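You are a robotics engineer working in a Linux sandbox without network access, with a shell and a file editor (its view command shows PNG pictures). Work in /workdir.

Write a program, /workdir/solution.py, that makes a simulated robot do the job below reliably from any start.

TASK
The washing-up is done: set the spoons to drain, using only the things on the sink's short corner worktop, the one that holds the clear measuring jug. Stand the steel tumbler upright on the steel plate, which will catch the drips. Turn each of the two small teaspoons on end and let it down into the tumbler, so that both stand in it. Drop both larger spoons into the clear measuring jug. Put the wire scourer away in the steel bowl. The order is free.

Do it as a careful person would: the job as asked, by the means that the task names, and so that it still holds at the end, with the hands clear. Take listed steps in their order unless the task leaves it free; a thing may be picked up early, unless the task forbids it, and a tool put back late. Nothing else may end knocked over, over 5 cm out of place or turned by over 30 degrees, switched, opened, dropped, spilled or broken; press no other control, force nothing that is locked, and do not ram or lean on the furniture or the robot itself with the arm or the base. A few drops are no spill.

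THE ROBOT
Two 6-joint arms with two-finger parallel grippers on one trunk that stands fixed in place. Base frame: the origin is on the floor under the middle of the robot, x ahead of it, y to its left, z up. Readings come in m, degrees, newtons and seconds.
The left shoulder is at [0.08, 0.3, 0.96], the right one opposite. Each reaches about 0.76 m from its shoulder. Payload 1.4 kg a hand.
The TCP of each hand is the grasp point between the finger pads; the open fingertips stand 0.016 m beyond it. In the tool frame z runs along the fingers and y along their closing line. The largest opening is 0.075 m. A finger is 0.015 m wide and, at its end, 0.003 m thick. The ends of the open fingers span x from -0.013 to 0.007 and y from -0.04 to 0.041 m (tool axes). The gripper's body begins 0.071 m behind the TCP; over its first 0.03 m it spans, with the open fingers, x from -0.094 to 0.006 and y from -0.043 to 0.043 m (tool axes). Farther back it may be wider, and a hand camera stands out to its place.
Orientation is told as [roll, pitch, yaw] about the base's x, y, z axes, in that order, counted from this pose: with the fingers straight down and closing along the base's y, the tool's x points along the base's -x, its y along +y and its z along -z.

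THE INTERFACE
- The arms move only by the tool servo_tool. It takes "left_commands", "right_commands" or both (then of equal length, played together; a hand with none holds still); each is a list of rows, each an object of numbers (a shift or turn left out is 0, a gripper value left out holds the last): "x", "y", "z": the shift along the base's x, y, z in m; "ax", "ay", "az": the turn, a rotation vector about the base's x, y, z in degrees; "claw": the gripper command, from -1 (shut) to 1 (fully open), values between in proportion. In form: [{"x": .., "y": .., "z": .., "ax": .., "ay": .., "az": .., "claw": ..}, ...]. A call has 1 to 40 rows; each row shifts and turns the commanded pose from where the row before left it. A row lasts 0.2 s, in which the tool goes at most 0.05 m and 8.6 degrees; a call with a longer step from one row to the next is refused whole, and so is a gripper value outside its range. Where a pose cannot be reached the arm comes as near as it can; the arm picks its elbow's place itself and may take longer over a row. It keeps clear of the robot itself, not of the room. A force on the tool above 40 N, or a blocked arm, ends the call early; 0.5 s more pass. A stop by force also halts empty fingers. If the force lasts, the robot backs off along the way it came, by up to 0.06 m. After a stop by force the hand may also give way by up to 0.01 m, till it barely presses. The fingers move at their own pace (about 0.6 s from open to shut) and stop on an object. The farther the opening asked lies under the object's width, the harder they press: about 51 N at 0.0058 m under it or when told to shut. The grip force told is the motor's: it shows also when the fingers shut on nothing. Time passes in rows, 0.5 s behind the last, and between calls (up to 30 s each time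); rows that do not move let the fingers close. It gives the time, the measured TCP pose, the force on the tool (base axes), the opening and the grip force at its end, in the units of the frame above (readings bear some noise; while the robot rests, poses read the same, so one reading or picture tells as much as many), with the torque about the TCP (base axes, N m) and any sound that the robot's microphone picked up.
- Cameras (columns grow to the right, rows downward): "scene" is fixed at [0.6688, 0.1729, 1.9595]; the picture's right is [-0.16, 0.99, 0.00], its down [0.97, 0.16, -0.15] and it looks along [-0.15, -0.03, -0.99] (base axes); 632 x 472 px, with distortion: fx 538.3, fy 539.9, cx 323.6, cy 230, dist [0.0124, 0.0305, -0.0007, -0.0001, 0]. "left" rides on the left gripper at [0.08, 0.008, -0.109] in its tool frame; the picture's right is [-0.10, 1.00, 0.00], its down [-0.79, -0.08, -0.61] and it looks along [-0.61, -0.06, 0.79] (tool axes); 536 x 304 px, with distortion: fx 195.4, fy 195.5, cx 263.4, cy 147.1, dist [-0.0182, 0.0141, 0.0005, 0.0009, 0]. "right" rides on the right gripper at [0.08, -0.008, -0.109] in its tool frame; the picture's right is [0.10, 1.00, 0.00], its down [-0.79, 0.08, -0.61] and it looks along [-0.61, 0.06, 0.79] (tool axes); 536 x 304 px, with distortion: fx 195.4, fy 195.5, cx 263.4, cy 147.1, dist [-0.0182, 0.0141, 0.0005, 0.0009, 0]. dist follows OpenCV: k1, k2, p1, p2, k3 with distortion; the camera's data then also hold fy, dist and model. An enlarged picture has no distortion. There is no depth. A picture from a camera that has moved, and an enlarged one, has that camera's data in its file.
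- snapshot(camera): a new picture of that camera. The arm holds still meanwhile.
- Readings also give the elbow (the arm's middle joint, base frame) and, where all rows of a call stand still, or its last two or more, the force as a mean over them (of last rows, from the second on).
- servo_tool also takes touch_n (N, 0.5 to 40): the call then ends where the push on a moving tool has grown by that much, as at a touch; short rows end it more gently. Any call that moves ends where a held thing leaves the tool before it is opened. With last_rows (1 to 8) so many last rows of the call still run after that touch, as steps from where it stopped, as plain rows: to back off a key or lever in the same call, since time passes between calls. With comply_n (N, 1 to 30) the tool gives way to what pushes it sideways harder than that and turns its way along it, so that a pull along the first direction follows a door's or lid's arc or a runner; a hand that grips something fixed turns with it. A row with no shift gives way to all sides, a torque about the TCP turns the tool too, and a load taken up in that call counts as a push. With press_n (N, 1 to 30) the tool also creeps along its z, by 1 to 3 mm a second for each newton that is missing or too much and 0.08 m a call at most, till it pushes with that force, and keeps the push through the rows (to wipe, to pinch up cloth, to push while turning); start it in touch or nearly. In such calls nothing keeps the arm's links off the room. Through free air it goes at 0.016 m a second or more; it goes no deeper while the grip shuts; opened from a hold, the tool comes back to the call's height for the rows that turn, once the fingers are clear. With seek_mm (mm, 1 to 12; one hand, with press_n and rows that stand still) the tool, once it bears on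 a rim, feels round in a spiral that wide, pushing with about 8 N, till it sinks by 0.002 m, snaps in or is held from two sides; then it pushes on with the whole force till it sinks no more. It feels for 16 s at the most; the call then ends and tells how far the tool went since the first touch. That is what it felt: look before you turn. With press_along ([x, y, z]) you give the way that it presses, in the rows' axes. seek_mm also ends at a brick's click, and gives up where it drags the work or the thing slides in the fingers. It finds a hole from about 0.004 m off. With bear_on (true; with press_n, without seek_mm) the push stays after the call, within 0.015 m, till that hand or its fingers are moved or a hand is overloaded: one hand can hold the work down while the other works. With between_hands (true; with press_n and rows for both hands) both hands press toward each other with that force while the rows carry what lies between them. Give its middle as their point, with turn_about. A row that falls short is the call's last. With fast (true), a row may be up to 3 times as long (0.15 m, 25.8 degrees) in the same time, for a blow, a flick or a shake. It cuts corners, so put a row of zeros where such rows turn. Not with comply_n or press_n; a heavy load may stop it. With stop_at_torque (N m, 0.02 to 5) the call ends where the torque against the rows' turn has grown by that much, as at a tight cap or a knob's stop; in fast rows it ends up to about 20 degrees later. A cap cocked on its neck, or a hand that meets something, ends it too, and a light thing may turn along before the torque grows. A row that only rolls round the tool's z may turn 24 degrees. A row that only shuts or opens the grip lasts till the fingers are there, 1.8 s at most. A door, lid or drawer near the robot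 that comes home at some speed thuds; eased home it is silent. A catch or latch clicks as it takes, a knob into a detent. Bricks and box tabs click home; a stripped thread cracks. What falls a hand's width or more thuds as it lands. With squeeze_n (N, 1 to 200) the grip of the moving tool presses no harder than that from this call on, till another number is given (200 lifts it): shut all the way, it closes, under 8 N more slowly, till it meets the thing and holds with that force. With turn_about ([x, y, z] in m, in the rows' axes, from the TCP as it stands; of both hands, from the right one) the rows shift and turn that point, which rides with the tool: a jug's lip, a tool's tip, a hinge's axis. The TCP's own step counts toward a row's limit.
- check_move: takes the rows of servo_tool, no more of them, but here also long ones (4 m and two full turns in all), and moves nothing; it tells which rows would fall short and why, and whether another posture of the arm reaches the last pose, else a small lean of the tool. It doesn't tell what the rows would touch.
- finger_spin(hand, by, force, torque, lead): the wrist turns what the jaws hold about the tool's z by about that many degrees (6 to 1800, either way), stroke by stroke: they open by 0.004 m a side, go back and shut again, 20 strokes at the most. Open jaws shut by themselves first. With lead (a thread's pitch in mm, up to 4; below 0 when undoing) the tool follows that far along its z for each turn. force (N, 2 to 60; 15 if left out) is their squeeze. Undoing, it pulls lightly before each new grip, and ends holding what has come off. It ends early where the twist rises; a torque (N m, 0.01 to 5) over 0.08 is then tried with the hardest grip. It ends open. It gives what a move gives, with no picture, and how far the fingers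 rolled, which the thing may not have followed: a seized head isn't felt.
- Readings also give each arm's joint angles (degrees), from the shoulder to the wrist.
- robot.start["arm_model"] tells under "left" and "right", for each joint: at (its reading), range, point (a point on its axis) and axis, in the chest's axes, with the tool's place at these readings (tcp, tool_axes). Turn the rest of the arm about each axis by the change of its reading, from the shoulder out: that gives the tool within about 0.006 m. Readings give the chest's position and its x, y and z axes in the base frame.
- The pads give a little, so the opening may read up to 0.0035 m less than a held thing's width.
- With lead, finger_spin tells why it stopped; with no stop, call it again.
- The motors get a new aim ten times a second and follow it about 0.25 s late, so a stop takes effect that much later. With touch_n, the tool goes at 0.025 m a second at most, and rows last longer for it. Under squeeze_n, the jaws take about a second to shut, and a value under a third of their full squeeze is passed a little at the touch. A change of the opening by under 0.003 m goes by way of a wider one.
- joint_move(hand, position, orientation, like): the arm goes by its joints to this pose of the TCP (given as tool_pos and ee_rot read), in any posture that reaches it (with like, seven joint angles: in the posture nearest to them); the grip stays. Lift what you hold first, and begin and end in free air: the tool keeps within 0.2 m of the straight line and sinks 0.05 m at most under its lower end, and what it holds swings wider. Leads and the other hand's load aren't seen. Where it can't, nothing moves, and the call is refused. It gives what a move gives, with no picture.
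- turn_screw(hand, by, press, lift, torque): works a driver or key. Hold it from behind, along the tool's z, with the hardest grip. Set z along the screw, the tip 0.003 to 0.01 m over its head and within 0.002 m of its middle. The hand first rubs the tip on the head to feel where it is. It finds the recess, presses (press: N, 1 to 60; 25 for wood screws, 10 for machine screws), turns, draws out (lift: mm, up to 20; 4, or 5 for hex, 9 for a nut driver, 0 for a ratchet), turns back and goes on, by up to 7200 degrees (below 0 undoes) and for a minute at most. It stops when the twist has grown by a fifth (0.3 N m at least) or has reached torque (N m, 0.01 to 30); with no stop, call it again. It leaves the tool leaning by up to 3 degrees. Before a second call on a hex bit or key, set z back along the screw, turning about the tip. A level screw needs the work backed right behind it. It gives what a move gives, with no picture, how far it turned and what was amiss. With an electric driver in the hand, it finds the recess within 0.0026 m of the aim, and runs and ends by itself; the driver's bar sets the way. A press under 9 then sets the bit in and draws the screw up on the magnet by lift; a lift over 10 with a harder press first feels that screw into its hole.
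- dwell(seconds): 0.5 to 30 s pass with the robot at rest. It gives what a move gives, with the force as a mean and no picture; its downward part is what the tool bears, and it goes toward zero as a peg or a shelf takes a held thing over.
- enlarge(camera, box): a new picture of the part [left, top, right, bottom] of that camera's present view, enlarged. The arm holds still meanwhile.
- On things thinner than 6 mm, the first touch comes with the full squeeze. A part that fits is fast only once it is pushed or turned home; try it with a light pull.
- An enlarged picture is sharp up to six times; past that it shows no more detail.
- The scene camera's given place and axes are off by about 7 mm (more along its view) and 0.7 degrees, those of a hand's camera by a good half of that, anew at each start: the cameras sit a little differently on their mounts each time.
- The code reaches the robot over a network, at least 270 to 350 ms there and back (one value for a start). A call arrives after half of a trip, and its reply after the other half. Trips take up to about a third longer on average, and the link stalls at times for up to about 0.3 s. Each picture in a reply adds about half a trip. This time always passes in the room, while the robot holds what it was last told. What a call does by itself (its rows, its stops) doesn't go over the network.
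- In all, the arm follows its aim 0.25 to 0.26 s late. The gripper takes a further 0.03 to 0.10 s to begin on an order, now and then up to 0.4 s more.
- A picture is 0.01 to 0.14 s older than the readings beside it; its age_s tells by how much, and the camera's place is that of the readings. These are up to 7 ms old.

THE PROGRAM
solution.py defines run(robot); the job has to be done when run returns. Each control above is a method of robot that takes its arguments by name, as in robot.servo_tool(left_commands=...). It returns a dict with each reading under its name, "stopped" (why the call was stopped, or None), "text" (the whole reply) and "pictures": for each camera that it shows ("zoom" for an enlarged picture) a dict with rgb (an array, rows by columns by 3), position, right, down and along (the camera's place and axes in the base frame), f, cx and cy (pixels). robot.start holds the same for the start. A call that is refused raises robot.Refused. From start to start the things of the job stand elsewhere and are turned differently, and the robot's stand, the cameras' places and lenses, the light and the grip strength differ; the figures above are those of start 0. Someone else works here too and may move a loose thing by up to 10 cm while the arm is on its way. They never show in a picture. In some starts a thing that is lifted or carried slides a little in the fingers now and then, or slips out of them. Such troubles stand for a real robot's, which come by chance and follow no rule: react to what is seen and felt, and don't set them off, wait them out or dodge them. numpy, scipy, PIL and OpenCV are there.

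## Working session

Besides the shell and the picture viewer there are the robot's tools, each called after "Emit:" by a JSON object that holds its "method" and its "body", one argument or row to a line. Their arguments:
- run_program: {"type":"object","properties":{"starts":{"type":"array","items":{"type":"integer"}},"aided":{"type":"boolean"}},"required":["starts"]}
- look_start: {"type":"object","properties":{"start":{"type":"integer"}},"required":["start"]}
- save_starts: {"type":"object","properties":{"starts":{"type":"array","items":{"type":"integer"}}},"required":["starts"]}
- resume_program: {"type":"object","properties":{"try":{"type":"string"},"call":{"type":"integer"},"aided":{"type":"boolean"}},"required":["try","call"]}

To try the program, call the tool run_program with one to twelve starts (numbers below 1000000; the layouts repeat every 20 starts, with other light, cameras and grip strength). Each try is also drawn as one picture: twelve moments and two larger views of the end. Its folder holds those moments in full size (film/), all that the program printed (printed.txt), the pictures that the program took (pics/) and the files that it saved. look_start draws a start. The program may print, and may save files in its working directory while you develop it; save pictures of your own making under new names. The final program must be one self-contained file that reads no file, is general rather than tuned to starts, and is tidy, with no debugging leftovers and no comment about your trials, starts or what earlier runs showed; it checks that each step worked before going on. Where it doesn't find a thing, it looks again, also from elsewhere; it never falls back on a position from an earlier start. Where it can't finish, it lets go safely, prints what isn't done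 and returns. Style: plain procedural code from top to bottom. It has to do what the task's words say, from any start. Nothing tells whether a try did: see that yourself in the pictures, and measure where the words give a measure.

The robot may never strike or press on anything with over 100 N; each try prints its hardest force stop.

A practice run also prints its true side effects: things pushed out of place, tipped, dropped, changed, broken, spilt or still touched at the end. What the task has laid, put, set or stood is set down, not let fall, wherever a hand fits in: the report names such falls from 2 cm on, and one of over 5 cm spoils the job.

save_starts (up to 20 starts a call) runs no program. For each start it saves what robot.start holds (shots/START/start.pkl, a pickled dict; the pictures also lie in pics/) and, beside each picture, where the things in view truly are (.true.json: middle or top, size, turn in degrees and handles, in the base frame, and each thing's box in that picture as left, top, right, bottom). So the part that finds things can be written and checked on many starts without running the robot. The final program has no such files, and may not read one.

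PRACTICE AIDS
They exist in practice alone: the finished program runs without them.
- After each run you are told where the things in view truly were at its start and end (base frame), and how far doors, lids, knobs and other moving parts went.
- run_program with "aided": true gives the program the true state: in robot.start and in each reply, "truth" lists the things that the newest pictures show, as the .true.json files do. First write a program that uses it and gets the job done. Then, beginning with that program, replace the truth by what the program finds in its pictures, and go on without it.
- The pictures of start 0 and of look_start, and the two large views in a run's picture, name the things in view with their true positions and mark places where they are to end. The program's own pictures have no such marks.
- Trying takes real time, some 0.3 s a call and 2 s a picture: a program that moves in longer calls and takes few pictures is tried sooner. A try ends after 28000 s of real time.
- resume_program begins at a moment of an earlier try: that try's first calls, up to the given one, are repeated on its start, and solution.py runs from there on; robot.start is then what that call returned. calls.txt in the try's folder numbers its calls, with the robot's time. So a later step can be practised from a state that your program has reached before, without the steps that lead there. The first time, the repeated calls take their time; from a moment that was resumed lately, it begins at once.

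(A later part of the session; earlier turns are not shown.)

```bash
cd /workdir; cat src/60_job.py
```

```text
# ---------------------------------------------------------------- getting to know the worktop

WORKTOP = vector(np.arange(0.22, 0.92, 0.02)[:, None], np.arange(-0.18, 0.66, 0.02), TOP)
TARGETS = {"scourer": "bowl", "tumbler": "plate", "spoon": "jug", "teaspoon": "tumbler"}
# Poses as heading, distance from the shoulder, height, pitch and roll.
PARKING = {"left": (-68, 0.22, 1.03, 75), "right": (-30, 0.22, 1.03, 75)}
FACING_WALL = {"left": [(-10, 0.5, 1.14, 0), (0, 0.5, 1.16, -5)], "right": [(35, 0.5, 1.14, 0), (25, 0.5, 1.16, -5)]}
OVERLOOKS = {"left": [(-25, 0.58, 1.06, 45, 90), (-10, 0.61, 1.07, 30, -90), (-10, 0.45, 1.01, 60, -40),
                      (-30, 0.42, 1.01, 75, 90), (-20, 0.36, 1.0, 45, 0), (-5, 0.36, 1.0, 78, 0)],
             "right": [(25, 0.59, 1.06, 40, 90), (30, 0.52, 1.02, 55, 0), (35, 0.42, 1.01, 75, -60), (30, 0.44, 1.01, 70, 40)]}


def attempt(action, *arguments):
    """Whether an action went through; if not, the reason is printed."""
    try:
        action(*arguments)
    except RuntimeError as trouble:
        print(f"{action.__name__}: {trouble}")
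        return False
    return True


def parked(arm):
    return solve_joints(arm["side"], around_shoulder(arm, *PARKING[arm["side"]]))


def clear_the_view(arm):
    """Raises the hand from where it starts and draws it back from the worktop."""
    position, R = tool_pose(arm)
    follow(arm, through(arm["aim"], joints_for(arm, (position + 0.08 * UP, R)), parked(arm)), FAST)


def park(arm, scene):
    """Draws the hand back from the worktop, high over things whose places may have changed."""
    for rises in ((10, 18, 30), (18, 30), (0, 5)):
        if attempt(travel, arm, scene, parked(arm), NO_LOAD, rises):
            break


def calibrated(arm):
    return len(arm["sightings"]) >= 3


def at_target(scene, thing):
    return thing["kind"] not in LENGTHS and any(norm((thing["at"] - target["at"])[:2]) < 0.055
                                                for target in things_of(scene, TARGETS[thing["kind"]]))


def count_spoons(scene, before, kind):
    """A spoon counts as put away when it has just been carried, lies nowhere, and its vessel looks different."""
    lying, count = len(things_of(scene, kind)), scene["put away"][kind]
    for vessel in things_of(scene, TARGETS[kind]):
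        if before["carried"] == kind and lying < len(things_of(before, kind)):
            count += int(change_in(scene["view"], before["view"], vessel) > 60e-6)
            scene["leans"][kind] = find_lean(scene["view"], before["view"], kind, vessel)
        vessel["spoons"] = lying < 2 and kind in scene["leans"]
        if vessel["spoons"]:
            vessel["standing"] = standing_spoon(kind, vessel, scene["leans"][kind], 0.0 if kind == "spoon" else 0.6)
    scene["put away"][kind] = min(count, 2 - lying)


def survey(robot, before, hand_views=()):
    """The scene as it is now. What the scene camera does not show is looked for in the views from a hand."""
    view = look_down(robot, WORKTOP)
    scene = dict(before, view=view, things=[], carried=None, pattern=speckle(view["light"], view["seen"])[0],
                 bounds=before["bounds"] or find_bounds(view))
    for old in things_of(before, *TARGETS.values()):
        vessel = find_vessel(view, scene["bounds"], old["kind"], old["at"][2], old["at"], 0.015)
        if vessel["score"] > 0.8 * LEAST_SCORES[old["kind"]]:
            scene["things"].append(vessel)
    find_things(view, scene, before["things"])
    for hand_view in hand_views:
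        if lacking(scene):
            find_things(hand_view, scene, before["things"])
    for tumbler in things_of(scene, "tumbler"):
        tumbler["at"][2] = TOP + SHAPES["plate"][3] * at_target(scene, tumbler)
    for kind in LENGTHS:
        count_spoons(scene, before, kind)
    return scene


def look_around(arm, scene):
    """Looks with the hand's camera from many poses, which calibrates the arm, and then surveys the scene anew."""
    for place in [] if arm["sightings"] else FACING_WALL[arm["side"]]:
        if attempt(travel, arm, scene, joints_for(arm, around_shoulder(arm, *place))) and measure_mount(arm):
            break
    views = []
    for place in OVERLOOKS[arm["side"]]:
        goal = joints_for(arm, around_shoulder(arm, *place))
        if clearance(arm, scene, goal, hand_shape(arm, WIDEST)) > 0.025 and attempt(travel, arm, scene, goal):
            view = look_from_hand(arm, scene["pattern"])
            if arm["sightings"]:
                views.append(view)
    park(arm, scene)
    return survey(arm["robot"], scene, views[::-1])


# ---------------------------------------------------------------- taking and putting

# The stops on the way to a grasp: the distance left, the step, the tolerance along the tool's axes, and the
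# most corrections. There are few at the last stop, where the fingertips may touch the worktop.
APPROACH = ((0.05, STEADY, 0.004, 4), (0.035, SLOW, (0.004, 0.001, 0.01), 4), (0.012, SLOW, (0.004, 0.0015, 0.01), 4),
            (0, SLOW, (0.004, 0.003, 0.0012), 2))
LEAST_PRESENCE = {"plate": 0.3, "bowl": 0.3, "jug": 0.3, "scourer": 0.12, "tumbler": 0.2, "spoon": 0.18, "teaspoon": 0.18}


def check_place(arm, scene, thing, view=None):
    """Raises RuntimeError if a thing no longer shows where it was.

    If it was missed there before and then found again, it is only hard to see past the hand.
    """
    if thing["kind"] in TARGETS.values():
        view = look_down(arm["robot"], thing["at"])
    shows = presence(view or look_from_hand(arm), thing) > LEAST_PRESENCE[thing["kind"]]
    if not shows and not any(same_place(thing, other) for other in scene["missed"]):
        scene["missed"].append(thing)
        raise RuntimeError(f"the {thing['kind']} no longer shows where it was")


def check_not_moved(arm, scene, vessel):
    """Raises RuntimeError if a vessel, which the hand may well hide, shows clearly at another place."""
    view = unexplained(look_down(arm["robot"], vessel["at"]), apart_from(scene, vessel), "plate")
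    found = find_vessel(view, scene["bounds"], vessel["kind"], vessel["at"][2], vessel["at"], 0.12)
    if (found["score"] > LEAST_SCORES[vessel["kind"]] and norm(found["at"] - vessel["at"]) > 0.015
            and presence(view, vessel) < 0.4):
        raise RuntimeError(f"the {vessel['kind']} has been moved")


def loaded(hold):
    return "lifted" in hold and 0.002 < hold["arm"]["opening"] < hold["opening"] - 0.003


def take(hold, scene):
    """Approaches the thing while watching it, grips it and lifts it."""
    arm, thing = hold["arm"], hold["thing"]
    thing["spoons"] = False  # the usual berth round spoons in a vessel can't be kept when the vessel is gripped
    travel(arm, scene, joints_for(arm, hold["above"]))
    set_opening(arm, hold["opening"])
    view = look_from_hand(arm, scene["pattern"])
    position, R = hold["grasp"]
    for short, step, tolerance, tries in APPROACH:
        check_place(arm, scene, thing, view)
        pose, view = (position - short * R[:, 2], R), None
        slide_to(arm, pose, step)
        settle(arm, pose, tolerance, tries)
        if norm(tool_pose(arm)[0] - pose[0]) > 0.012:
            raise RuntimeError("something is in the fingers' way")
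    set_opening(arm, 0)
    if abs(arm["opening"] - hold["width"]) > 0.002 + 0.15 * hold["width"]:
        raise RuntimeError(f"the fingers did not close on the {thing['kind']} as meant")
    position, R = hold["gripped"] = tool_pose(arm)
    hold["load"], scene["carried"] = load_in_hand(thing, hold["gripped"]), thing["kind"]
    hold["lifted"] = (position + 0.035 * UP - 0.012 * level(reach_heading(arm, position)), R)
    slide_to(arm, hold["lifted"], SLOW)


def put(hold, scene):
    """Carries the load to its target, or to a free place, lowers it and lets go."""
    arm, thing, target = hold["arm"], hold["thing"], hold["target"]
    (entry, end), cost = plan_release(hold, scene, target) if target else plan_laying(hold, scene)
    if cost == np.inf:
        raise RuntimeError("the load can't be put down as it is held")
    travel(arm, scene, joints_for(arm, entry), hold["load"])
    hold["entry"] = entry
    settle(arm, entry, 0.003)
    if target:
        check_place(arm, scene, target)
    lower(arm, end)
    if target:
        check_not_moved(arm, scene, target)
    position, R = tool_pose(arm)
    points = position + hold["load"] @ R.T
    if points[:, 2].min() > TOP + (0.08 if thing["kind"] == "spoon" else 0.05):
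        raise RuntimeError("the load does not go down")
    if not loaded(hold):
        raise RuntimeError("the load has left the fingers")
    if target and thing["kind"] in LENGTHS:
        target["spoons"] = True
    elif target:
        thing["at"] = np.r_[points[0, :2], TOP + SHAPES[target["kind"]][3]]
    set_opening(arm, letting_go(hold))


def put_back(hold, scene):
    """Lowers the load to where it was taken."""
    arm = hold["arm"]
    if "entry" in hold:
        slide_to(arm, hold.pop("entry"), SLOW)
    if norm(tool_pose(arm)[0] - hold["lifted"][0]) > 0.045:
        travel(arm, scene, joints_for(arm, hold["lifted"]), hold["load"], (18, 30))
    lower(arm, (hold["gripped"][0] + 0.001 * UP, hold["gripped"][1]))


def withdraw(hold):
    """Opens the fingers and draws them back along themselves, and upward."""
    arm = hold["arm"]
    if arm["opening"] < hold["opening"] - 0.003:
        set_opening(arm, hold["opening"])
    position, R = tool_pose(arm)
    behind, rise = combinations((0.06, 0.04, 0.02, 0), (0.01, 0.03, 0.06))
    ends = position - behind[:, None] * R[:, 2] + rise[:, None] * UP
    costs = np.abs(behind - 0.06) * 50 + rise * 10 + np.where(spare_range(joints_for(arm, (ends, R[None]))) < -3 * DEG, 9, 0)
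    slide_to(arm, (ends[np.argmin(costs)], R), 1.5 * SLOW)
    set_opening(arm, WIDEST)


def carry_out(hold, scene):
    """Moves one thing. After any trouble it is put back, if it is still held, and the hand comes free."""
    rest = apart_from(scene, hold["thing"])
    if not (attempt(take, hold, scene) and attempt(put, hold, rest)):
        scene["failed"].append(hold)
        for _ in range(3):
            if not loaded(hold) or attempt(put_back, hold, rest):
                break
    for _ in range(3):
        if attempt(withdraw, hold):
            break


# ---------------------------------------------------------------- the job

# The tumbler is carried empty, and spoons that stand in the jug may bar the way to the bowl.
WAITS_FOR = {"teaspoon": "tumbler", "spoon": "scourer"}


def pending(scene):
    return [thing for kind in TARGETS for thing in things_of(scene, kind) if not at_target(scene, thing)]


def next_hold(arms, scene):
    """The first thing that is easy to take, or else the easiest."""
    things, best, least = pending(scene), None, np.inf
    for thing in things:
        waits = any(other["kind"] == WAITS_FOR.get(thing["kind"]) for other in things)
        for target in things_of(scene, TARGETS[thing["kind"]]) if 20 * waits < least else []:
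            hold = plan_step(arms if thing["kind"] == "scourer" else arms[:1], scene, thing, target)
            if hold and hold["total"] < 4 and not waits:
                return hold
            if hold and hold["total"] + 20 * waits < least:
                best, least = hold, hold["total"] + 20 * waits
    return best


def run(robot):
    arms = [make_arm(robot, side) for side in ("left", "right")]
    for arm in arms:
        attempt(clear_the_view, arm)
    scene = survey(robot, {"bounds": None, "things": [], "put away": dict.fromkeys(LENGTHS, 0), "leans": {},
                           "carried": None, "failed": [], "missed": []})
    for _ in range(30):
        if lacking(scene) or not calibrated(arms[0]):
            scene = look_around(arms[0], scene)
        hold = next_hold(arms, scene)
        if not hold:
            break
        if calibrated(hold["arm"]):
            carry_out(hold, scene)
            park(hold["arm"], scene)
            scene = survey(robot, scene)
        else:
            scene = look_around(hold["arm"], scene)
    for thing in pending(scene):
        print(f"Not done: the {thing['kind']} has not been brought to the {TARGETS[thing['kind']]}.")
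    for kind in lacking(scene):
        print(f"Not done: a {kind} could not be found.")
    if not pending(scene) and not lacking(scene):
        print("The job is done.")
```

```bash
cd /workdir; cat src/30_view.py
```

```text
# ---------------------------------------------------------------- top views

CELL = 0.001
CORNER = np.array([0.15, -0.25])
GRID = vector(CORNER[0] + CELL * np.arange(860)[:, None], CORNER[1] + CELL * np.arange(980), TOP)


def blur(image, sigma):
    return cv2.GaussianBlur(image.astype(np.float32), (0, 0), sigma)


def blur_where(image, mask, sigma):
    return blur(image * mask, sigma) / (blur(mask, sigma) + 1e-4)


def shrink(mask, cells):
    return cv2.erode(mask.astype(np.uint8), np.ones((2 * cells + 1,) * 2, np.uint8)) > 0


def rectify(picture, usable=None):
    """The picture's log brightness on the worktop's plane, and where it has any."""
    light = np.log(picture["rgb"].mean(2, dtype=np.float32) + 10)
    inside = np.zeros(light.shape, np.uint8)
    inside[2:-2, 2:-2] = 1 if usable is None else usable[2:-2, 2:-2]
    where = project(picture, GRID).astype(np.float32)
    return cv2.remap(light, where, None, cv2.INTER_CUBIC), cv2.remap(inside, where, None, cv2.INTER_NEAREST) > 0


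def make_view(eye, light, seen):
    """A top view: brightness, its edges and thin bright lines (both up to 1 in length), and where they are known.

    An edge points up the slope. A line is given by its normal, with the angle doubled.
    """
    smooth = blur_where(light, seen, 0.9)
    slope = np.dstack(np.gradient(smooth))
    (xx, xy), (_, yy) = np.gradient(slope[..., 0]), np.gradient(slope[..., 1])
    seen, bend = shrink(seen, 2), np.dstack([yy - xx, -2 * xy])
    return {"eye": np.array(eye), "light": light, "seen": seen,
            "edges": slope / (norm(slope)[..., None] + 0.06) * seen[..., None],
            "lines": bend / (norm(bend)[..., None] + 0.008) * seen[..., None]}


def join_views(overview, tiles):
    """One top view from enlarged pictures, each brought to the overview's exposure."""
    base, seen = rectify(overview)
    light = base.copy()
    for tile in tiles:
        part, inside = rectify(tile)
        inside &= seen
        part += blur_where(base - blur(part, 1.0), shrink(inside, 3), 14)
        light[inside] = part[inside]
    return make_view(overview["position"], light, seen)


def flatten(view, points):
    """The cells of the view at which points above the worktop show."""
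    eye = view["eye"]
    spread = (eye[2] - TOP) / np.maximum(eye[2] - points[..., 2:], 1e-3)
    return (eye[:2] + (points[..., :2] - eye[:2]) * spread - CORNER) / CELL


def raise_to(view, cells, height):
    """The points at this height that show at these cells."""
    eye = view["eye"]
    xy = eye[:2] + (CORNER + cells * CELL - eye[:2]) * (eye[2] - height) / (eye[2] - TOP)
    return vector(xy[..., 0], xy[..., 1], height)


def look_up(image, cells):
    return map_coordinates(image, np.moveaxis(cells, -1, 0), output=np.float32, order=1)


# ---------------------------------------------------------------- finding things

LEAST_SCORES = {"plate": 0.5, "bowl": 0.5, "jug": 0.42, "scourer": 0.4, "tumbler": 0.48, "spoon": 0.38, "teaspoon": 0.38}
SPOON_BOWL = np.abs(np.arange(80) - 39.5) < 16  # the bowl's points in a spoon's outline
AROUND = level(np.linspace(0, 2 * np.pi, 96, endpoint=False))[:, :2]


def outward(loop):
    """Outward normals of an anticlockwise loop."""
    along = unit(np.roll(loop, -1, -2) - np.roll(loop, 1, -2))
    return vector(along[..., 1], -along[..., 0])


def doubled(v):
    """Directions with their angles doubled, so that opposite ones become equal."""
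    return np.stack([v[..., 0] ** 2 - v[..., 1] ** 2, 2 * v[..., 0] * v[..., 1]], -1)


def agreement(field, loop, directions):
    return sum(look_up(field[..., k], loop) * directions[..., k] for k in (0, 1))


def contrast(view, loop):
    """For each point of a loop of cells, how clearly the view gets darker outward (-1 to 1)."""
    return agreement(view["edges"], loop, -outward(loop))


def ring(centre, radius, count=72):
    return centre[..., None, :] + radius * level(np.linspace(0, 2 * np.pi, count, endpoint=False))


def spoon_points(kind, share, side=0.0, face_down=False):
    """Points of a spoon in its own frame: x from its middle toward the bowl, z above the worktop."""
    width, height = np.interp(share, *SPOON_WIDTH), np.interp(share, *SPOON_HEIGHT)
    if face_down:
        width, height = np.minimum(width, 0.88 * width + 0.004), 0.072 + 0.053 * share - height
    return LENGTHS[kind] * vector(share - 0.5, side * width, height)


def spoon_outline(spoon):
    """Points round a lying spoon, or round each of many."""
    share = np.r_[0, 0.012, np.linspace(0.03, 0.66, 22), np.linspace(0.69, 0.97, 14), 0.985, 1]
    loop = np.vstack([spoon_points(spoon["kind"], share[::-side], side, spoon["face_down"]) for side in (-1, 1)])
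    return spoon["at"][..., None, :] + loop @ back(about(2, spoon["yaw"]))


def spoon_match(view, spoon):
    """How clearly each point of a spoon's outline shows, and whether it is in view.

    Off the dark worktop a spoon may be darker than what is round it.
    """
    loop = flatten(view, spoon_outline(spoon))
    match = contrast(view, loop)
    if "light_ground" in view:
        match = np.where(look_up(view["light_ground"], loop) > 0.5, 0.8 * np.abs(match), match)
    return match, look_up(view["seen"], loop)


def spoon_score(view, spoon):
    """Both the bowl and the handle have to match."""
    match, seen = spoon_match(view, spoon)
    parts = [match[..., part].sum(-1) / np.maximum(seen[..., part].sum(-1), 16) for part in (SPOON_BOWL, ~SPOON_BOWL)]
    return (np.mean(parts, 0) + np.min(parts, 0)) / 2


def vessel_outline(view, kind, place, foot):
    """The cells round an upright vessel at (x, y, scale): its rim, and the jug's foot where that sticks out."""
    foot_radius, rim_radius, height, _ = SHAPES[kind]
    base, rim = (flatten(view, ring(vector(place[..., 0], place[..., 1], foot + z), radius * place[..., 2, None, None], 96))
                 for radius, z in ((foot_radius, 0), (rim_radius, height)))
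    sticks_out = np.sum((base - rim) * AROUND, -1, keepdims=True) > 0
    return np.where(sticks_out & (kind == "jug"), base, rim)


def vessel_match(view, kind, outline):
    """How clearly each point of a vessel's outline shows. The tumbler's rim is a thin bright line."""
    if kind == "tumbler":
        return agreement(view["lines"], outline, doubled(AROUND))
    match = agreement(view["edges"], outline, -AROUND)
    return np.maximum(match, -0.5 * match)


def vessel_score(view, kind, place, foot):
    outline = vessel_outline(view, kind, place, foot)
    return vessel_match(view, kind, outline).sum(-1) / np.maximum(look_up(view["seen"], outline).sum(-1), 50)


def climb(score, place, steps):
    """Searches round a place in finer and finer steps; gives the best place and its score."""
    offsets = combinations(*[np.arange(-2, 3)] * len(steps)).T * steps
    for scale in (1, 0.5, 0.25):
        places = place + offsets * scale
        values = score(places)
        place = places[np.argmax(values)]
    return place, float(values.max())


def cell_points(view, height):
    """For each cell, the point at this height that shows there."""
    return raise_to(view, (GRID[..., :2] - CORNER) / CELL, height)


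def sweep(field, loop, directions):
    """The mean agreement of a field with directions along a loop round (0, 0), for the loop shifted to each cell."""
    cells = np.rint(loop).astype(int)
    reach = np.abs(cells).max()
    kernel = np.zeros((2 * reach + 1, 2 * reach + 1, 2), np.float32)
    np.add.at(kernel, tuple((cells + reach).T), directions / len(loop))
    return sum(cv2.filter2D(field[..., k], -1, kernel[..., k], borderType=cv2.BORDER_CONSTANT) for k in (0, 1))


def peaks(values, count, apart):
    """Indices of the highest values, each some cells from the others."""
    values, found = values.copy(), []
    for _ in range(count):
        i, j = np.unravel_index(np.argmax(values), values.shape)
        if values[i, j] <= 0:
            break
        found.append((i, j))
        values[max(i - apart, 0):i + apart + 1, max(j - apart, 0):j + apart + 1] = 0
    return found


def covered(view, points, cells=4):
    """The cells on and near the convex shape that the points span."""
    mask = np.zeros(GRID.shape[:2], np.uint8)
    hull = cv2.convexHull(np.clip(flatten(view, points.reshape(-1, 3)), -3000, 3000)[:, ::-1].astype(np.int32))
    cv2.fillConvexPoly(mask, hull, 1)
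    cv2.polylines(mask, [hull], True, 1, 2 * cells + 1)
    return mask > 0


def without(view, mask):
    keep = ~mask[..., None]
    return dict(view, edges=view["edges"] * keep, lines=view["lines"] * keep, seen=view["seen"] & ~mask)


def silhouette(view, thing):
    """The cells that a thing covers."""
    kind, at = thing["kind"], thing["at"]
    if kind in LENGTHS:
        return covered(view, spoon_outline(thing)[SPOON_BOWL], 3) | covered(view, spoon_outline(thing)[~SPOON_BOWL], 3)
    foot_radius, rim_radius, height, _ = SHAPES[kind]
    mask = covered(view, np.array([ring(at, foot_radius), ring(at + height * UP, rim_radius)]))
    if kind == "jug":
        for low, high in (((0.05, -0.014, 0.03), (0.103, 0.014, 0.135)), ((-0.073, -0.02, 0.12), (-0.04, 0.02, 0.145))):
            mask |= covered(view, at + combinations(*zip(low, high)).T @ about(2, thing["yaw"]).T)
    return mask


def find_bounds(view):
    """The wall on the left, the worktop's front edge and the sink's rim on the right, each as a line."""
    bounds = {}
    for name, axis, sign, places, span in (("wall", 1, 1, (0.4, 0.71), (0.35, 0.9)),
                                           ("front", 0, -1, (0.17, 0.45), (-0.1, 0.45)),
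                                           ("sink", 1, -1, (-0.24, 0.1), (0.45, 0.85))):
        place, slope = combinations(np.arange(*places, CELL), np.arange(-0.03, 0.031, 0.005))
        along = np.arange(*span, 0.005)
        across = place[:, None] + slope[:, None] * along
        cells = (vector(*((across, along) if axis == 0 else (along, across))) - CORNER) / CELL
        step = 6 * np.eye(2)[axis]
        rise = sign * (look_up(view["light"], cells + step) - look_up(view["light"], cells - step))
        values = (sign * look_up(view["edges"][..., axis], cells) * np.clip(rise, 0, 0.8)).mean(1)
        if name == "sink":
            values *= place > place[values > 0.6 * values.max()].max() - 0.015
        bounds[name] = (place[np.argmax(values)], slope[np.argmax(values)])
    return bounds


def inside_by(bounds, name, points):
    """How far points lie on the worktop's side of one of its bounds."""
    place, slope = bounds[name]
    x, y = points[..., 0], points[..., 1]
    return place + slope * x - y if name == "wall" else x - place - slope * y if name == "front" else y - place - slope * x


def on_worktop(bounds, points, margin):
    return np.all([inside_by(bounds, name, points) > margin for name in bounds], axis=0)


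def find_vessel(view, bounds, kind, foot=TOP, near=None, radius=0.0):
    """The best match for an upright vessel, anywhere or near a point."""
    rim = vessel_outline(view, kind, np.r_[view["eye"][:2], 1], foot)
    points = cell_points(view, foot + SHAPES[kind][2])
    allowed = on_worktop(bounds, points, SHAPES[kind][0] - 0.02)
    if near is not None:
        allowed &= norm(points[..., :2] - near[:2]) < radius
    values = sweep(view["lines"] if kind == "tumbler" else doubled(view["edges"]), rim - rim.mean(0), doubled(AROUND))
    best = {"kind": kind, "at": np.zeros(3), "yaw": 0.0, "score": 0.0}
    for index in peaks(values * allowed, 8, 3):
        place, score = climb(lambda p: vessel_score(view, kind, p, foot), np.r_[points[index][:2], 1], [0.0012, 0.0012, 0.012])
        if score > best["score"]:
            best.update(at=np.r_[place[:2], foot], scale=place[2], score=score)
    if kind == "jug":
        best["yaw"] = find_handle(view, best)
    return best


def find_handle(view, jug):
    """The direction of the jug's handle, by its two sides and the spout opposite."""
    def sides(loop):
        match = contrast(view, flatten(view, jug["at"] + loop @ back(about(2, yaw))))
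        return vector(match[:, 1:11].mean(1), match[:, 13:23].mean(1))

    yaw = np.arange(0, 360, 2) * DEG
    reach, side = np.linspace(0.064, 0.098, 12), np.linspace(0.032, -0.032, 24)
    handle = np.max([sides(np.vstack([vector(reach, -half, 0.125), vector(reach[::-1], half, 0.125)]))
                     for half in (0.0095, 0.011, 0.0125)], 0)
    spout = sides(vector(-0.072 + 0.68 * np.abs(side), side, SHAPES["jug"][2]))
    return yaw[np.argmax(handle.sum(1) + handle.min(1) + np.abs(spout).mean(1))]


def find_bowl(view, bounds):
    """The rims of bowl and jug look equally wide from above, but the bowl's is sharper and its inside brighter."""
    def likeness(thing):
        inside = covered(view, ring(thing["at"] + SHAPES["bowl"][2] * UP, 0.9 * SHAPES["bowl"][1]), 0)
        return thing["score"] + 0.5 * view["light"][inside].mean() if thing["score"] > LEAST_SCORES["bowl"] else 0

    first = find_vessel(view, bounds, "bowl")
    return max(first, find_vessel(without(view, silhouette(view, first)), bounds, "bowl"), key=likeness)


def wires(view):
    """For each cell, how clearly strong edges run in all directions round it."""
    ex, ey = view["edges"][..., 0], view["edges"][..., 1]
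    xx, yy, xy = blur(ex * ex, 3), blur(ey * ey, 3), blur(ex * ey, 3)
    return np.clip(((xx + yy) / 2 - np.sqrt((xx - yy) ** 2 / 4 + xy ** 2) - 0.05) / 0.11, 0, 1)


def find_scourer(view, bounds):
    """The scourer is a round patch of wires."""
    distance = norm(vector(np.arange(-46, 47)[:, None], np.arange(-46, 47))) * CELL
    body, around = (distance > 0.012) & (distance < 0.035), (distance > 0.038) & (distance < 0.046)
    values = cv2.filter2D(wires(view), -1, (body / body.sum() - 0.7 * around / around.sum()).astype(np.float32))
    points = cell_points(view, TOP + 0.02)
    values *= on_worktop(bounds, points, -0.01)
    index = np.unravel_index(np.argmax(values), values.shape)
    return {"kind": "scourer", "at": np.r_[points[index][:2], TOP], "yaw": 0.0, "score": float(values[index])}


def fit_spoon(view, kind, oval, face_down):
    """The best match for a spoon whose bowl is near a point."""
    def spoon_at(place):
        middle = vector(place[..., 0], place[..., 1], TOP) - 0.34 * LENGTHS[kind] * level(place[..., 2])
        return {"kind": kind, "at": middle, "yaw": place[..., 2], "face_down": face_down}

    place = np.r_[oval[:2], 0]
    for shifts, turns in (([-0.001, 0.001], np.arange(360)), (np.arange(-0.004, 0.005, 0.002), np.arange(-8, 9))):
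        places = place + combinations(shifts, shifts, turns * DEG).T
        place = places[np.argmax(spoon_score(view, spoon_at(places)))]
    place, score = climb(lambda p: spoon_score(view, spoon_at(p)), place, [0.001, 0.001, 0.5 * DEG])
    return dict(spoon_at(place), score=score)


def handle_runs_on(view, spoon):
    """Whether two straight edges go on past the end of the handle, as on a longer spoon."""
    sides, across, along = np.array([-1, 1])[:, None, None], np.arange(0.001, 0.011, CELL)[:, None], np.linspace(0.005, 0.03, 12)
    axes = about(2, spoon["yaw"])
    cells = flatten(view, spoon["at"] + vector(-LENGTHS[spoon["kind"]] / 2 - along, sides * across, 0.005) @ axes.T)
    return agreement(view["edges"], cells, -sides[..., None] * axes[:2, 1]).mean(-1).max(-1).min() > 0.4


def find_spoons(view, bounds, earlier, dropped):
    """The spoons that lie flat, best first: ovals are looked for, then a handle on each.

    The places of earlier spoons are tried as well. A spoon that was dropped may lie face down.
    """
    def merit(spoon):
        return spoon_score(view, spoon) * (spoon["kind"] == "spoon" or not handle_runs_on(view, spoon))

    edges = cv2.resize(view["edges"], None, fx=0.5, fy=0.5, interpolation=cv2.INTER_AREA)
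    points, found, spoons = cell_points(view, TOP + 0.01)[::2, ::2], [], []
    for kind, face_down in itertools.product(LENGTHS, {False, dropped}):
        half_axes = np.array([0.16, 0.103]) * LENGTHS[kind] * (0.93 if face_down else 1)
        ovals = [AROUND[::2] * half_axes / CELL / 2 @ about(2, yaw)[:2, :2].T for yaw in np.arange(0, 180, 20) * DEG]
        values = np.max([sweep(edges, oval, -outward(oval)) for oval in ovals], 0) * on_worktop(bounds, points, -0.04)
        places = [points[index] for index in peaks(values, 12, 5)]
        places += [old["at"] + 0.34 * LENGTHS[kind] * level(old["yaw"]) for old in earlier if old["kind"] == kind]
        found += [fit_spoon(view, kind, place, face_down) for place in places]
    found = [spoon for spoon in found if on_worktop(bounds, spoon["at"], 0.014)]
    while found := [spoon for spoon in found if spoon_score(view, spoon) > LEAST_SCORES[spoon["kind"]]]:
        best = max(found, key=merit)
        if merit(best) == 0:
            break
        spoons.append(best)
        view = dict(view, edges=view["edges"] * ~silhouette(view, best)[..., None])
    return spoons


def things_of(scene, *kinds):
    return [thing for thing in scene["things"] if thing["kind"] in kinds]


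def apart_from(scene, thing):
    return dict(scene, things=[other for other in scene["things"] if other is not thing])


def unexplained(view, scene, *spared):
    """The view with the known things blanked out, but for some kinds."""
    masks = [silhouette(view, thing) for thing in scene["things"] if thing["kind"] not in spared]
    return without(view, np.any(masks, 0)) if masks else view


def lacking(scene):
    """The kinds of which a thing is neither seen nor known to be put away."""
    return [kind for kind in LEAST_SCORES
            if len(things_of(scene, kind)) + scene["put away"].get(kind, 0) < (2 if kind in LENGTHS else 1)]


def find_things(view, scene, earlier):
    """Adds the things that a top view shows and the scene lacks."""
    bounds = scene["bounds"]
    for kind in [kind for kind in SHAPES if kind in lacking(scene)]:
        rest = unexplained(view, scene, *{"scourer": ("plate", "bowl"), "tumbler": ("plate",)}.get(kind, ()))
        thing = (find_scourer(rest, bounds) if kind == "scourer" else find_bowl(rest, bounds) if kind == "bowl"
                 else find_vessel(rest, bounds, kind))
        if thing["score"] > LEAST_SCORES[kind]:
            scene["things"].append(thing)
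    light_ground = [~on_worktop(bounds, GRID, 0.0)] + [silhouette(view, plate) for plate in things_of(scene, "plate")]
    rest = dict(unexplained(view, scene, "plate"), light_ground=np.any(light_ground, 0))
    for spoon in find_spoons(rest, bounds, earlier, any("lifted" in hold for hold in scene["failed"])):
        if len(things_of(scene, spoon["kind"])) < 2:
            scene["things"].append(spoon)


def presence(view, thing):
    """How clearly a thing shows where it is expected.

    A spoon may mirror the dark gripper, and the arm may hide two thirds of a vessel's rim.
    """
    kind, at = thing["kind"], thing["at"]
    if kind in LENGTHS:
        match, seen = spoon_match(view, thing)
        return (max(match.sum(), np.abs(match).sum() - 0.27 * seen.sum()) + 2) / (seen.sum() + 4)
    if kind == "scourer":
        spot = covered(view, ring(at + 0.025 * UP, 0.022), 0) & view["seen"]
        return (wires(view)[spot].sum() + 100) / (spot.sum() + 200)
    match = vessel_match(view, kind, vessel_outline(view, kind, np.r_[at[:2], thing["scale"]], at[2]))
    return np.convolve(np.tile(match, 2), np.full(32, 1 / 32)).max()


def change_in(view, earlier, vessel):
    """The area in which the vessel looks different than in an earlier view."""
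    _, rim, height, _ = SHAPES[vessel["kind"]]
    mouth = covered(view, ring(vessel["at"] + height * UP, rim))
    return np.sum(norm(view["edges"] - earlier["edges"])[mouth] > 0.6) * CELL ** 2


def standing_spoon(kind, vessel, lean, first_share):
    """Points up a spoon that leans in this direction, from the edge of a vessel's floor over the opposite rim."""
    foot, rim, height, floor = SHAPES[vessel["kind"]]
    low, high = vector(-0.85 * foot, 0, floor), vector(0.92 * rim, 0, height)
    points = low + LENGTHS[kind] * np.arange(first_share, 1.01, 0.04)[:, None] * unit(high - low)
    return vessel["at"] + points @ back(about(2, lean))


def find_lean(view, earlier, kind, vessel):
    """The direction in which a spoon leans that has come into a vessel since an earlier view."""
    leans = np.arange(0, 360, 4) * DEG
    upper_ends = flatten(view, standing_spoon(kind, vessel, leans, 0.84))
    return leans[np.argmax(look_up(blur(norm(view["edges"] - earlier["edges"]), 2), upper_ends).mean(1))]
```

```bash
cd /workdir; cat src/40_sight.py; ls dev; cat dev/build.py; ls runs | tail -40
```

```text
# ---------------------------------------------------------------- looking

def look_down(robot, points):
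    """A sharp top view of the area round these points, from enlarged pictures of the scene camera."""
    overview = robot.snapshot(camera="scene")["pictures"]["scene"]
    size, box = np.array(overview["rgb"].shape[1::-1]), np.array([240, 180])
    where = np.clip(project(overview, points.reshape(-1, 3)), 0, size)
    low, high = where.min(0), where.max(0)
    counts = np.maximum(np.ceil((high - low - 10) / (box - 10)), 1).astype(int)
    corners = [np.linspace(low[k], high[k] - box[k], counts[k]) if counts[k] > 1 else [(low[k] + high[k] - box[k]) / 2]
               for k in (0, 1)]
    tiles = []
    for corner in np.clip(combinations(*corners).T, 0, size - box).astype(int):
        if np.all((where >= corner) & (where <= corner + box), 1).mean() > 0.01:
            tiles.append(robot.enlarge(camera="scene", box=np.r_[corner, corner + box].tolist())["pictures"]["zoom"])
    return join_views(overview, tiles)


def speckle(light, seen):
    """The worktop's fine pattern at an even strength, and where it shows."""
    seen = shrink(seen & (np.abs(blur(light, 1.5) - blur(light, 5)) < 0.2) & (light < np.log(160)), 3)
    pattern = (blur(light, 1) - blur_where(light, seen, 4)) * seen
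    return np.clip(pattern / np.sqrt(blur_where(pattern ** 2, seen, 8) + 1e-5), -2.5, 2.5), seen


def past_fingers(arm, picture):
    """The part of a hand camera's picture that the gripper does not hide."""
    usable = np.ones(picture["rgb"].shape[:2], np.uint8)
    camera = posed(picture, *arm["mount"])
    half = arm["opening"] / 2
    parts = [combinations((-0.1, 0.012), (-0.06, 0.06), (-0.075, -0.06)).T]
    for side in (-1, 1):
        parts.append(np.array([[0.011, half - 0.003, 0.02], [0.011, half + 0.007, 0.02], [-0.06, half - 0.003, -0.015],
                               [0.011, half + 0.04, -0.055], [-0.1, half + 0.03, -0.05], [0.011, half - 0.003, -0.06],
                               [-0.1, half - 0.003, -0.04]]) * [1, side, 1])
    for part in parts:
        cv2.fillConvexPoly(usable, cv2.convexHull(project(camera, part).astype(np.int32)), 0)
    return usable


def match_patches(pattern, picture, usable, search, half):
    """Points where patches of the worktop seem to be in a picture, and where they are in the pattern."""
    patches, seen = speckle(*rectify(picture, usable))
    rays = GRID - picture["position"]
    sharp = norm(rays) ** 2 / -rays[..., 2] / picture["f"] < 0.0035
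    cover = cv2.blur((seen & sharp & (pattern != 0)).astype(np.float32), (2 * half + 1,) * 2)
    wide, pairs = half + search, []
    for i, j in 12 * np.argwhere(cover[wide:-wide - 1:12, wide:-wide - 1:12] > 0.55) + wide:
        fit = cv2.matchTemplate(pattern[i - wide:i + wide + 1, j - wide:j + wide + 1],
                                patches[i - half:i + half + 1, j - half:j + half + 1], cv2.TM_CCORR) / (2 * half + 1) ** 2
        _, best, _, (b, a) = cv2.minMaxLoc(fit)
        if best > 0.15 and 0 < min(a, b) and max(a, b) < 2 * search:
            before, after = np.array([fit[a - 1, b], fit[a, b - 1]]), np.array([fit[a + 1, b], fit[a, b + 1]])
            shift = np.array([a, b]) - search + 0.5 * (before - after) / (before + after - 2 * best - 1e-9)
            pairs.append([GRID[i, j], GRID[i, j] + np.r_[shift * CELL, 0]])
    return np.swapaxes(np.reshape(pairs, (-1, 2, 3)), 0, 1)


def locate_camera(pattern, picture, usable):
    """The picture with its camera's place corrected by the worktop's speckle, or None."""
    def shifted(x):
        return posed(picture, picture["position"] + x[:3], turn(x[3:]) @ camera_axes(picture))

    def misfit(x):
        return np.r_[(project(shifted(x), true[kept]) - pixels[kept]).ravel(), x * [5, 5, 5, 1.25, 1.25, 1.25]]

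    change = np.zeros(6)
    for search, half in ((30, 18), (8, 16), (3, 14)):
        seeming, true = match_patches(pattern, shifted(change), usable, search, half)
        if len(true) < 20:
            return None
        kept, pixels = np.ones(len(true), bool), project(shifted(change), seeming)
        if search > 10:
            kept = cv2.estimateAffine2D(seeming[:, :2] / CELL, true[:, :2] / CELL, ransacReprojThreshold=3)[1].ravel() > 0
        change = least_squares(misfit, change, loss="cauchy", x_scale=[0.01] * 3 + [0.05] * 3).x
        agreeing = np.sum(norm(project(shifted(change), true) - pixels) < 1.5)
        if agreeing < max(12, 0.3 * len(true)):
            return None
    return shifted(change) if agreeing >= 60 else None


def fit_errors(arm):
    """Fits the arm's errors to the poses in which its camera was located, most closely to the last one."""
    joints, positions, axes = (np.array(part) for part in zip(*arm["sightings"]))
    weights = np.r_[np.ones(len(joints) - 1), 4][:, None]

    def misfit(x):
        position, R = camera_at(dict(arm, errors=x * ERROR_SIZES), joints)
        return np.r_[(weights * np.c_[(position - positions) / 0.001, turn_of(R @ back(axes)) / 0.004]).ravel(), x]

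    arm["errors"] = least_squares(misfit, arm["errors"] / ERROR_SIZES, loss="soft_l1", f_scale=3).x * ERROR_SIZES


def look_from_hand(arm, pattern=None):
    """A top view from the hand's camera. Given the worktop's pattern, it also refines the arm's errors."""
    picture = arm["robot"].snapshot(camera=arm["side"])["pictures"][arm["side"]]
    usable = past_fingers(arm, picture)
    for sag in [] if pattern is None else [0] if arm["sightings"] else [4, 7, 1, -2, 10]:
        located = locate_camera(pattern, posed(picture, *camera_at(arm, arm["joints"] + sag * DEG * np.eye(6)[3])), usable)
        if located:
            arm["sightings"].append((arm["joints"], located["position"], camera_axes(located)))
            fit_errors(arm)
            break
    picture = posed(picture, *camera_at(arm, arm["joints"]))
    return make_view(picture["position"], *rectify(picture, usable))


def measure_mount(arm):
    """Corrects the camera's place on the gripper by the open fingertips, seen against the light wall."""
    side, sides = arm["side"], np.array([-1, 1])
    tips = vector(0.006, sides * (arm["opening"] / 2 + 0.0015), 0.0155)
    middle = project(posed(arm["robot"].start["pictures"][side], *arm["mount"]), tips).mean(0)
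    box = np.r_[middle - [88, 50], middle + [88, 50]].astype(int).tolist()
    picture = arm["robot"].enlarge(camera=side, box=box)["pictures"]["zoom"]
    light = blur(picture["rgb"].mean(2), 0.7)
    _, parts = cv2.connectedComponents((light < 0.55 * np.median(light)).astype(np.uint8))
    pixels = []
    for half in np.array_split(np.arange(light.shape[1]), 2):
        rows, columns = np.nonzero(parts == np.argmax(np.r_[0, np.bincount(parts[-1, half])[1:]]))
        pixels.append([columns[rows <= rows.min() + 2].mean(), rows.min()])
    position, axes = arm["mount"]
    fit = least_squares(lambda x: (project(posed(picture, position + x, axes), tips) - pixels).ravel(), np.zeros(3))
    if norm(fit.x) > 0.02 or np.abs(fit.fun).max() > 3:
        return False
    arm["mount"] = (position + fit.x, axes)
    return True
brief.sh
build.py
cal.pkl
data
data.py
e1.py
e2.py
e3.py
e4.py
e5.py
e6.py
ends.py
finals.py
kin.py
kin2.py
lag.py
loc.py
mkdata.py
mont.py
mv.py
mv2.py
replay.py
show.py
t_139.py
t_17.py
t_all.py
t_arm.py
t_cal.py
t_det.py
t_fit.py
t_h2.py
t_hand.py
t_jug.py
t_lean.py
t_lean2.py
t_low.py
t_match.py
t_mos.py
t_moved.py
t_plan.py
t_pres.py
t_s12.py
t_s2.py
t_sco.py
t_shape.py
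t_sp.py
t_sp2.py
t_st.py
t_tp.py
t_tum.py
t_ves.py
tl.py
wrap.py
x_sync.py
import sys,glob
parts=[open(f).read().strip('\n') for f in sorted(glob.glob('/workdir/src/*.py'))]
for f in sys.argv[1:]: parts.append(open(f'/workdir/dev/{f}.py').read())
open('/workdir/solution.py','w').write('\n\n\n'.join(parts)+'\n')
017_start133
017_start134
017_start135
017_start136
017_start137
017_start138
017_start139
018_start120
018_start121
018_start122
018_start123
018_start124
018_start125
018_start126
018_start127
018_start128
018_start129
018_start159
019_start150
019_start151
019_start152
019_start153
019_start154
019_start155
019_start156
019_start157
019_start158
019_start179
020_start140
020_start141
020_start142
020_start143
020_start144
020_start145
020_start146
020_start147
020_start148
020_start149
021_start148
021_start149
```

```bash
cd /workdir; cp /tmp/final_019.py solution.py; cp -r src /tmp/src_019; ls runs/020_start148 runs/020_start148/pics | head -150; cat runs/020_start148/printed.txt; cat dev/wrap.py dev/e6.py
```

```text
runs/020_start148:
calls.txt
film
film.png
pics
printed.txt
solution.py

runs/020_start148/pics:
000_left.json
000_left.png
000_right.json
000_right.png
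000_scene.json
000_scene.png
004_scene.json
004_scene.png
005_zoom.json
005_zoom.png
006_zoom.json
006_zoom.png
007_zoom.json
007_zoom.png
008_zoom.json
008_zoom.png
009_zoom.json
009_zoom.png
010_zoom.json
010_zoom.png
011_zoom.json
011_zoom.png
012_zoom.json
012_zoom.png
013_zoom.json
013_zoom.png
016_zoom.json
016_zoom.png
019_left.json
019_left.png
022_left.json
022_left.png
025_left.json
025_left.png
028_left.json
028_left.png
031_left.json
031_left.png
033_left.json
033_left.png
036_scene.json
036_scene.png
037_zoom.json
037_zoom.png
038_zoom.json
038_zoom.png
039_zoom.json
039_zoom.png
040_zoom.json
040_zoom.png
041_zoom.json
041_zoom.png
042_zoom.json
042_zoom.png
043_zoom.json
043_zoom.png
044_zoom.json
044_zoom.png
045_zoom.json
045_zoom.png
049_left.json
049_left.png
050_scene.json
050_scene.png
051_zoom.json
051_zoom.png
054_scene.json
054_scene.png
055_zoom.json
055_zoom.png
056_zoom.json
056_zoom.png
057_zoom.json
057_zoom.png
058_zoom.json
058_zoom.png
059_zoom.json
059_zoom.png
060_zoom.json
060_zoom.png
061_zoom.json
061_zoom.png
062_zoom.json
062_zoom.png
063_zoom.json
063_zoom.png
066_left.json
066_left.png
069_left.json
069_left.png
071_left.json
071_left.png
074_left.json
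074_left.png
076_left.json
076_left.png
079_left.json
079_left.png
081_scene.json
081_scene.png
082_zoom.json
082_zoom.png
083_zoom.json
083_zoom.png
084_zoom.json
084_zoom.png
085_zoom.json
085_zoom.png
086_zoom.json
086_zoom.png
087_zoom.json
087_zoom.png
088_zoom.json
088_zoom.png
089_zoom.json
089_zoom.png
090_zoom.json
090_zoom.png
093_zoom.json
093_zoom.png
095_right.json
095_right.png
098_right.json
098_right.png
100_right.json
100_right.png
103_right.json
103_right.png
105_scene.json
105_scene.png
106_zoom.json
106_zoom.png
107_zoom.json
107_zoom.png
108_zoom.json
108_zoom.png
109_zoom.json
109_zoom.png
110_zoom.json
110_zoom.png
111_zoom.json
take: the tumbler no longer shows where it was
travel: there is no free way
travel: there is no free way
travel: there is no free way
take: the tumbler no longer shows where it was
take: the fingers did not close on the tumbler as meant
Not done: the teaspoon has not been brought to the tumbler.
Not done: the teaspoon has not been brought to the tumbler.
Not done: a tumbler could not be found.
import pickle,traceback,time as _time
np.set_printoptions(precision=4,suppress=True,linewidth=170)
LOG=[]
OUT=[None]
def say(*a):
    print(*a,file=OUT[0],flush=True)
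class Proxy:
    def __init__(s,robot):
        s.robot=robot;s.start=robot.start;s.Refused=robot.Refused;s.last=robot.start;s.n=0;s.known={};s.busy=None;s.truth=robot.start.get('truth')
    def __getattr__(s,name):
        def call(**kw):
            r=getattr(s.robot,name)(**kw);s.n+=1
            if 'clock' in r: s.last=r
            if r.get('truth'):
                s.truth=r['truth']
                for u in s.truth:
                    k=u['name'].split()[-1]
                    if 'centre' in u and (k in SHAPES or k in LENGTHS):
                        c=np.array(u['centre']);old=s.known.setdefault(k,[])
                        hand=min(norm(np.array(s.last[a+'_tool_pos'])-c) for a in('left','right'))
                        if not any(norm(c-o)<0.012 for o in old):
                            if len(old)>=(2 if k in LENGTHS else 1) and (hand>0.1 or k!=s.busy): say('MOVED',k,mm(c),'tilt',u['tilt'],'from',mm(min(old,key=lambda o:norm(c-o))),'hand',round(hand,3),'n',s.n,'t',s.last['clock'])
                            old.append(c)
            for k in r:
                if ('leant' in k or 'out of reach' in k) and k not in s.known: s.known[k]=1;say('STOP',s.n,k,r[k])
            if r.get('stopped'): say('STOP',s.n,r['stopped'],'|',r['text'][:300])
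            elif name=='servo_tool' and (r.get('sound') or 'thud' in r['text']): say('TEXT',s.n,r.get('sound'),r['text'][-200:])
            LOG.append((name,kw,r))
            return r
        return call
def wrapped(body):
    def go(robot):
        OUT[0]=open('out.txt','w');P=Proxy(robot);LOG.append(('start',{},robot.start))
        try: body(P)
        except Exception: say(traceback.format_exc());print(traceback.format_exc()[-600:])
        pickle.dump(LOG,open('log.pkl','wb'))
    return go
def mm(v): return np.round(np.asarray(v)*1000,1)
def dg(v): return np.round(np.asarray(v)/DEG,2)
def _wrap(name,after=None,before=None):
    f=globals()[name]
    def g(*a,**k):
        if before: before(*a,**k)
        r=f(*a,**k)
        if after: after(r,*a,**k)
        return r
    g.__name__=name;globals()[name]=g
ST={}
def _n(): return f"n{ST['robot'].n} t{ST['robot'].last['clock']}"
def _print(*a): say('PRINT',*a,_n());_builtin_print(*a)
_builtin_print=print
def say(*a): _builtin_print(*a,file=OUT[0],flush=True)
print=_print
def _pres(r,view,thing):
    x=''
    if thing['kind'] in LENGTHS: x=f" seen {spoon_match(view,thing)[1].sum():.0f}"
    say(f"   presence {thing['kind']} {r:.2f}{x}",_n())
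_wrap('presence',_pres)
_wrap('change_in',lambda r,v,e,ves: say(f"   change {ves['kind']} {r*1e6:.0f}"))
def _survey(r,robot,before,views=()):
    say('SURVEY',' '.join(f"{t['kind'][:3]}{np.round(t['at'][:2]*1000).astype(int).tolist()}{t['score']:.2f}"+'d'*bool(t.get('face_down')) for t in r['things']),r['put away'],{k:round(v/DEG) for k,v in r['leans'].items()},_n())
    if 'view' in before: say('   changes',[(t['kind'],round(1e6*_change(r['view'],before['view'],t))) for t in things_of(r,'jug','tumbler')])
_change=lambda v,e,ves: np.sum(norm(v["edges"]-e["edges"])[covered(v,ring(ves["at"]+SHAPES[ves['kind']][2]*UP,SHAPES[ves['kind']][1]))]>0.6)*1e-6
_wrap('survey',_survey)
_wrap('look_around',lambda r,arm,scene: say('LOOKED',arm['side'],len(arm['sightings']),dg(arm['errors'][:7]),len(scene['things']),len(r['things']),_n()))
def _co(h,scene):
    ST['hold']=h
    ST['robot'].busy=h['thing']['kind']
    say('HOLD',h['thing']['kind'],h['arm']['side'],f"cost {h['cost']:.1f}/{h['total']:.1f} beta {h['pitch']/DEG:.0f} end {h['end']} lever {norm(lower_end(h)):.3f} width {h['width']:.4f}",'RELAY'*(h['target'] is None),_n())
_wrap('carry_out',None,_co)
_wrap('settle',lambda r,arm,pose,*a: say('   settle',mm((tool_pose(arm)[0]-pose[0])@pose[1]),'dz',mm(tool_pose(arm)[0][2]-pose[0][2]),'w',arm['opening'],'F',ST['robot'].last[arm['side']+'_ft_force'],_n()))
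_wrap('set_opening',lambda r,arm,o: say('   opening',round(o,4),'->',arm['opening'],_n()))
def _slide(r,arm,pose,step):
    if 'low' in ST: ST['low'].append(f"{(tool_pose(arm)[0][2]-pose[0][2])*1e3:.0f}/{held_up(arm)*1e3:.0f}")
_wrap('slide_to',_slide)
def _inhand(tag):
    h=ST['hold'];k=h['thing']['kind'];tr=ST['robot'].truth;p,R=tool_pose(h['arm']);pts=p+h['load']@R.T
    if not tr or not h['target']: return ''
    c=[u for u in tr if u['name'].split()[-1]==k and 'centre' in u];u=min(c,key=lambda u:norm(np.array(u['centre'])-p))
    tg=[u for u in tr if u['name'].split()[-1]==h['target']['kind'] and 'centre' in u]
    if not tg: return ''
    tg=tg[0];tc=np.array(tg['centre'])-(0.0155*level(tg['yaw']*DEG) if h['target']['kind']=='jug' else 0)
    mid=(pts[0]+pts[len(pts)//2-1]+pts[len(pts)//2]+pts[-1])/4 if k in LENGTHS else pts[1:].mean(0)
    d=np.array(u['centre'])-mid;d[:2]-=(tc-h['target']['at'])[:2]
    return f" {tag} off {np.round(d*1e3)} low {(u['foot_top_z'][0]-pts[:,2].min())*1e3:.0f} tilt {u['tilt']}"+(f"/{np.arcsin(abs(unit(pts[0]-pts[len(pts)//2-1])[2]))/DEG:.0f}" if k in LENGTHS else '')
def _lower0(arm,end): ST['low']=[];ST['in']=_inhand('entry')
def _lower(r,arm,end):
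    p,R=tool_pose(arm);say('LOWER',' '.join(ST.pop('low')),'err',np.round((p-end[0])*1e3),f"gap {((p+ST['hold']['load']@R.T)[:,2].min()-TOP)*1e3:.0f}",ST['in'],_n())
_wrap('lower',_lower,_lower0)
_run=run
def body(robot):
    ST['robot']=robot;_run(robot)
run=wrapped(body)
```

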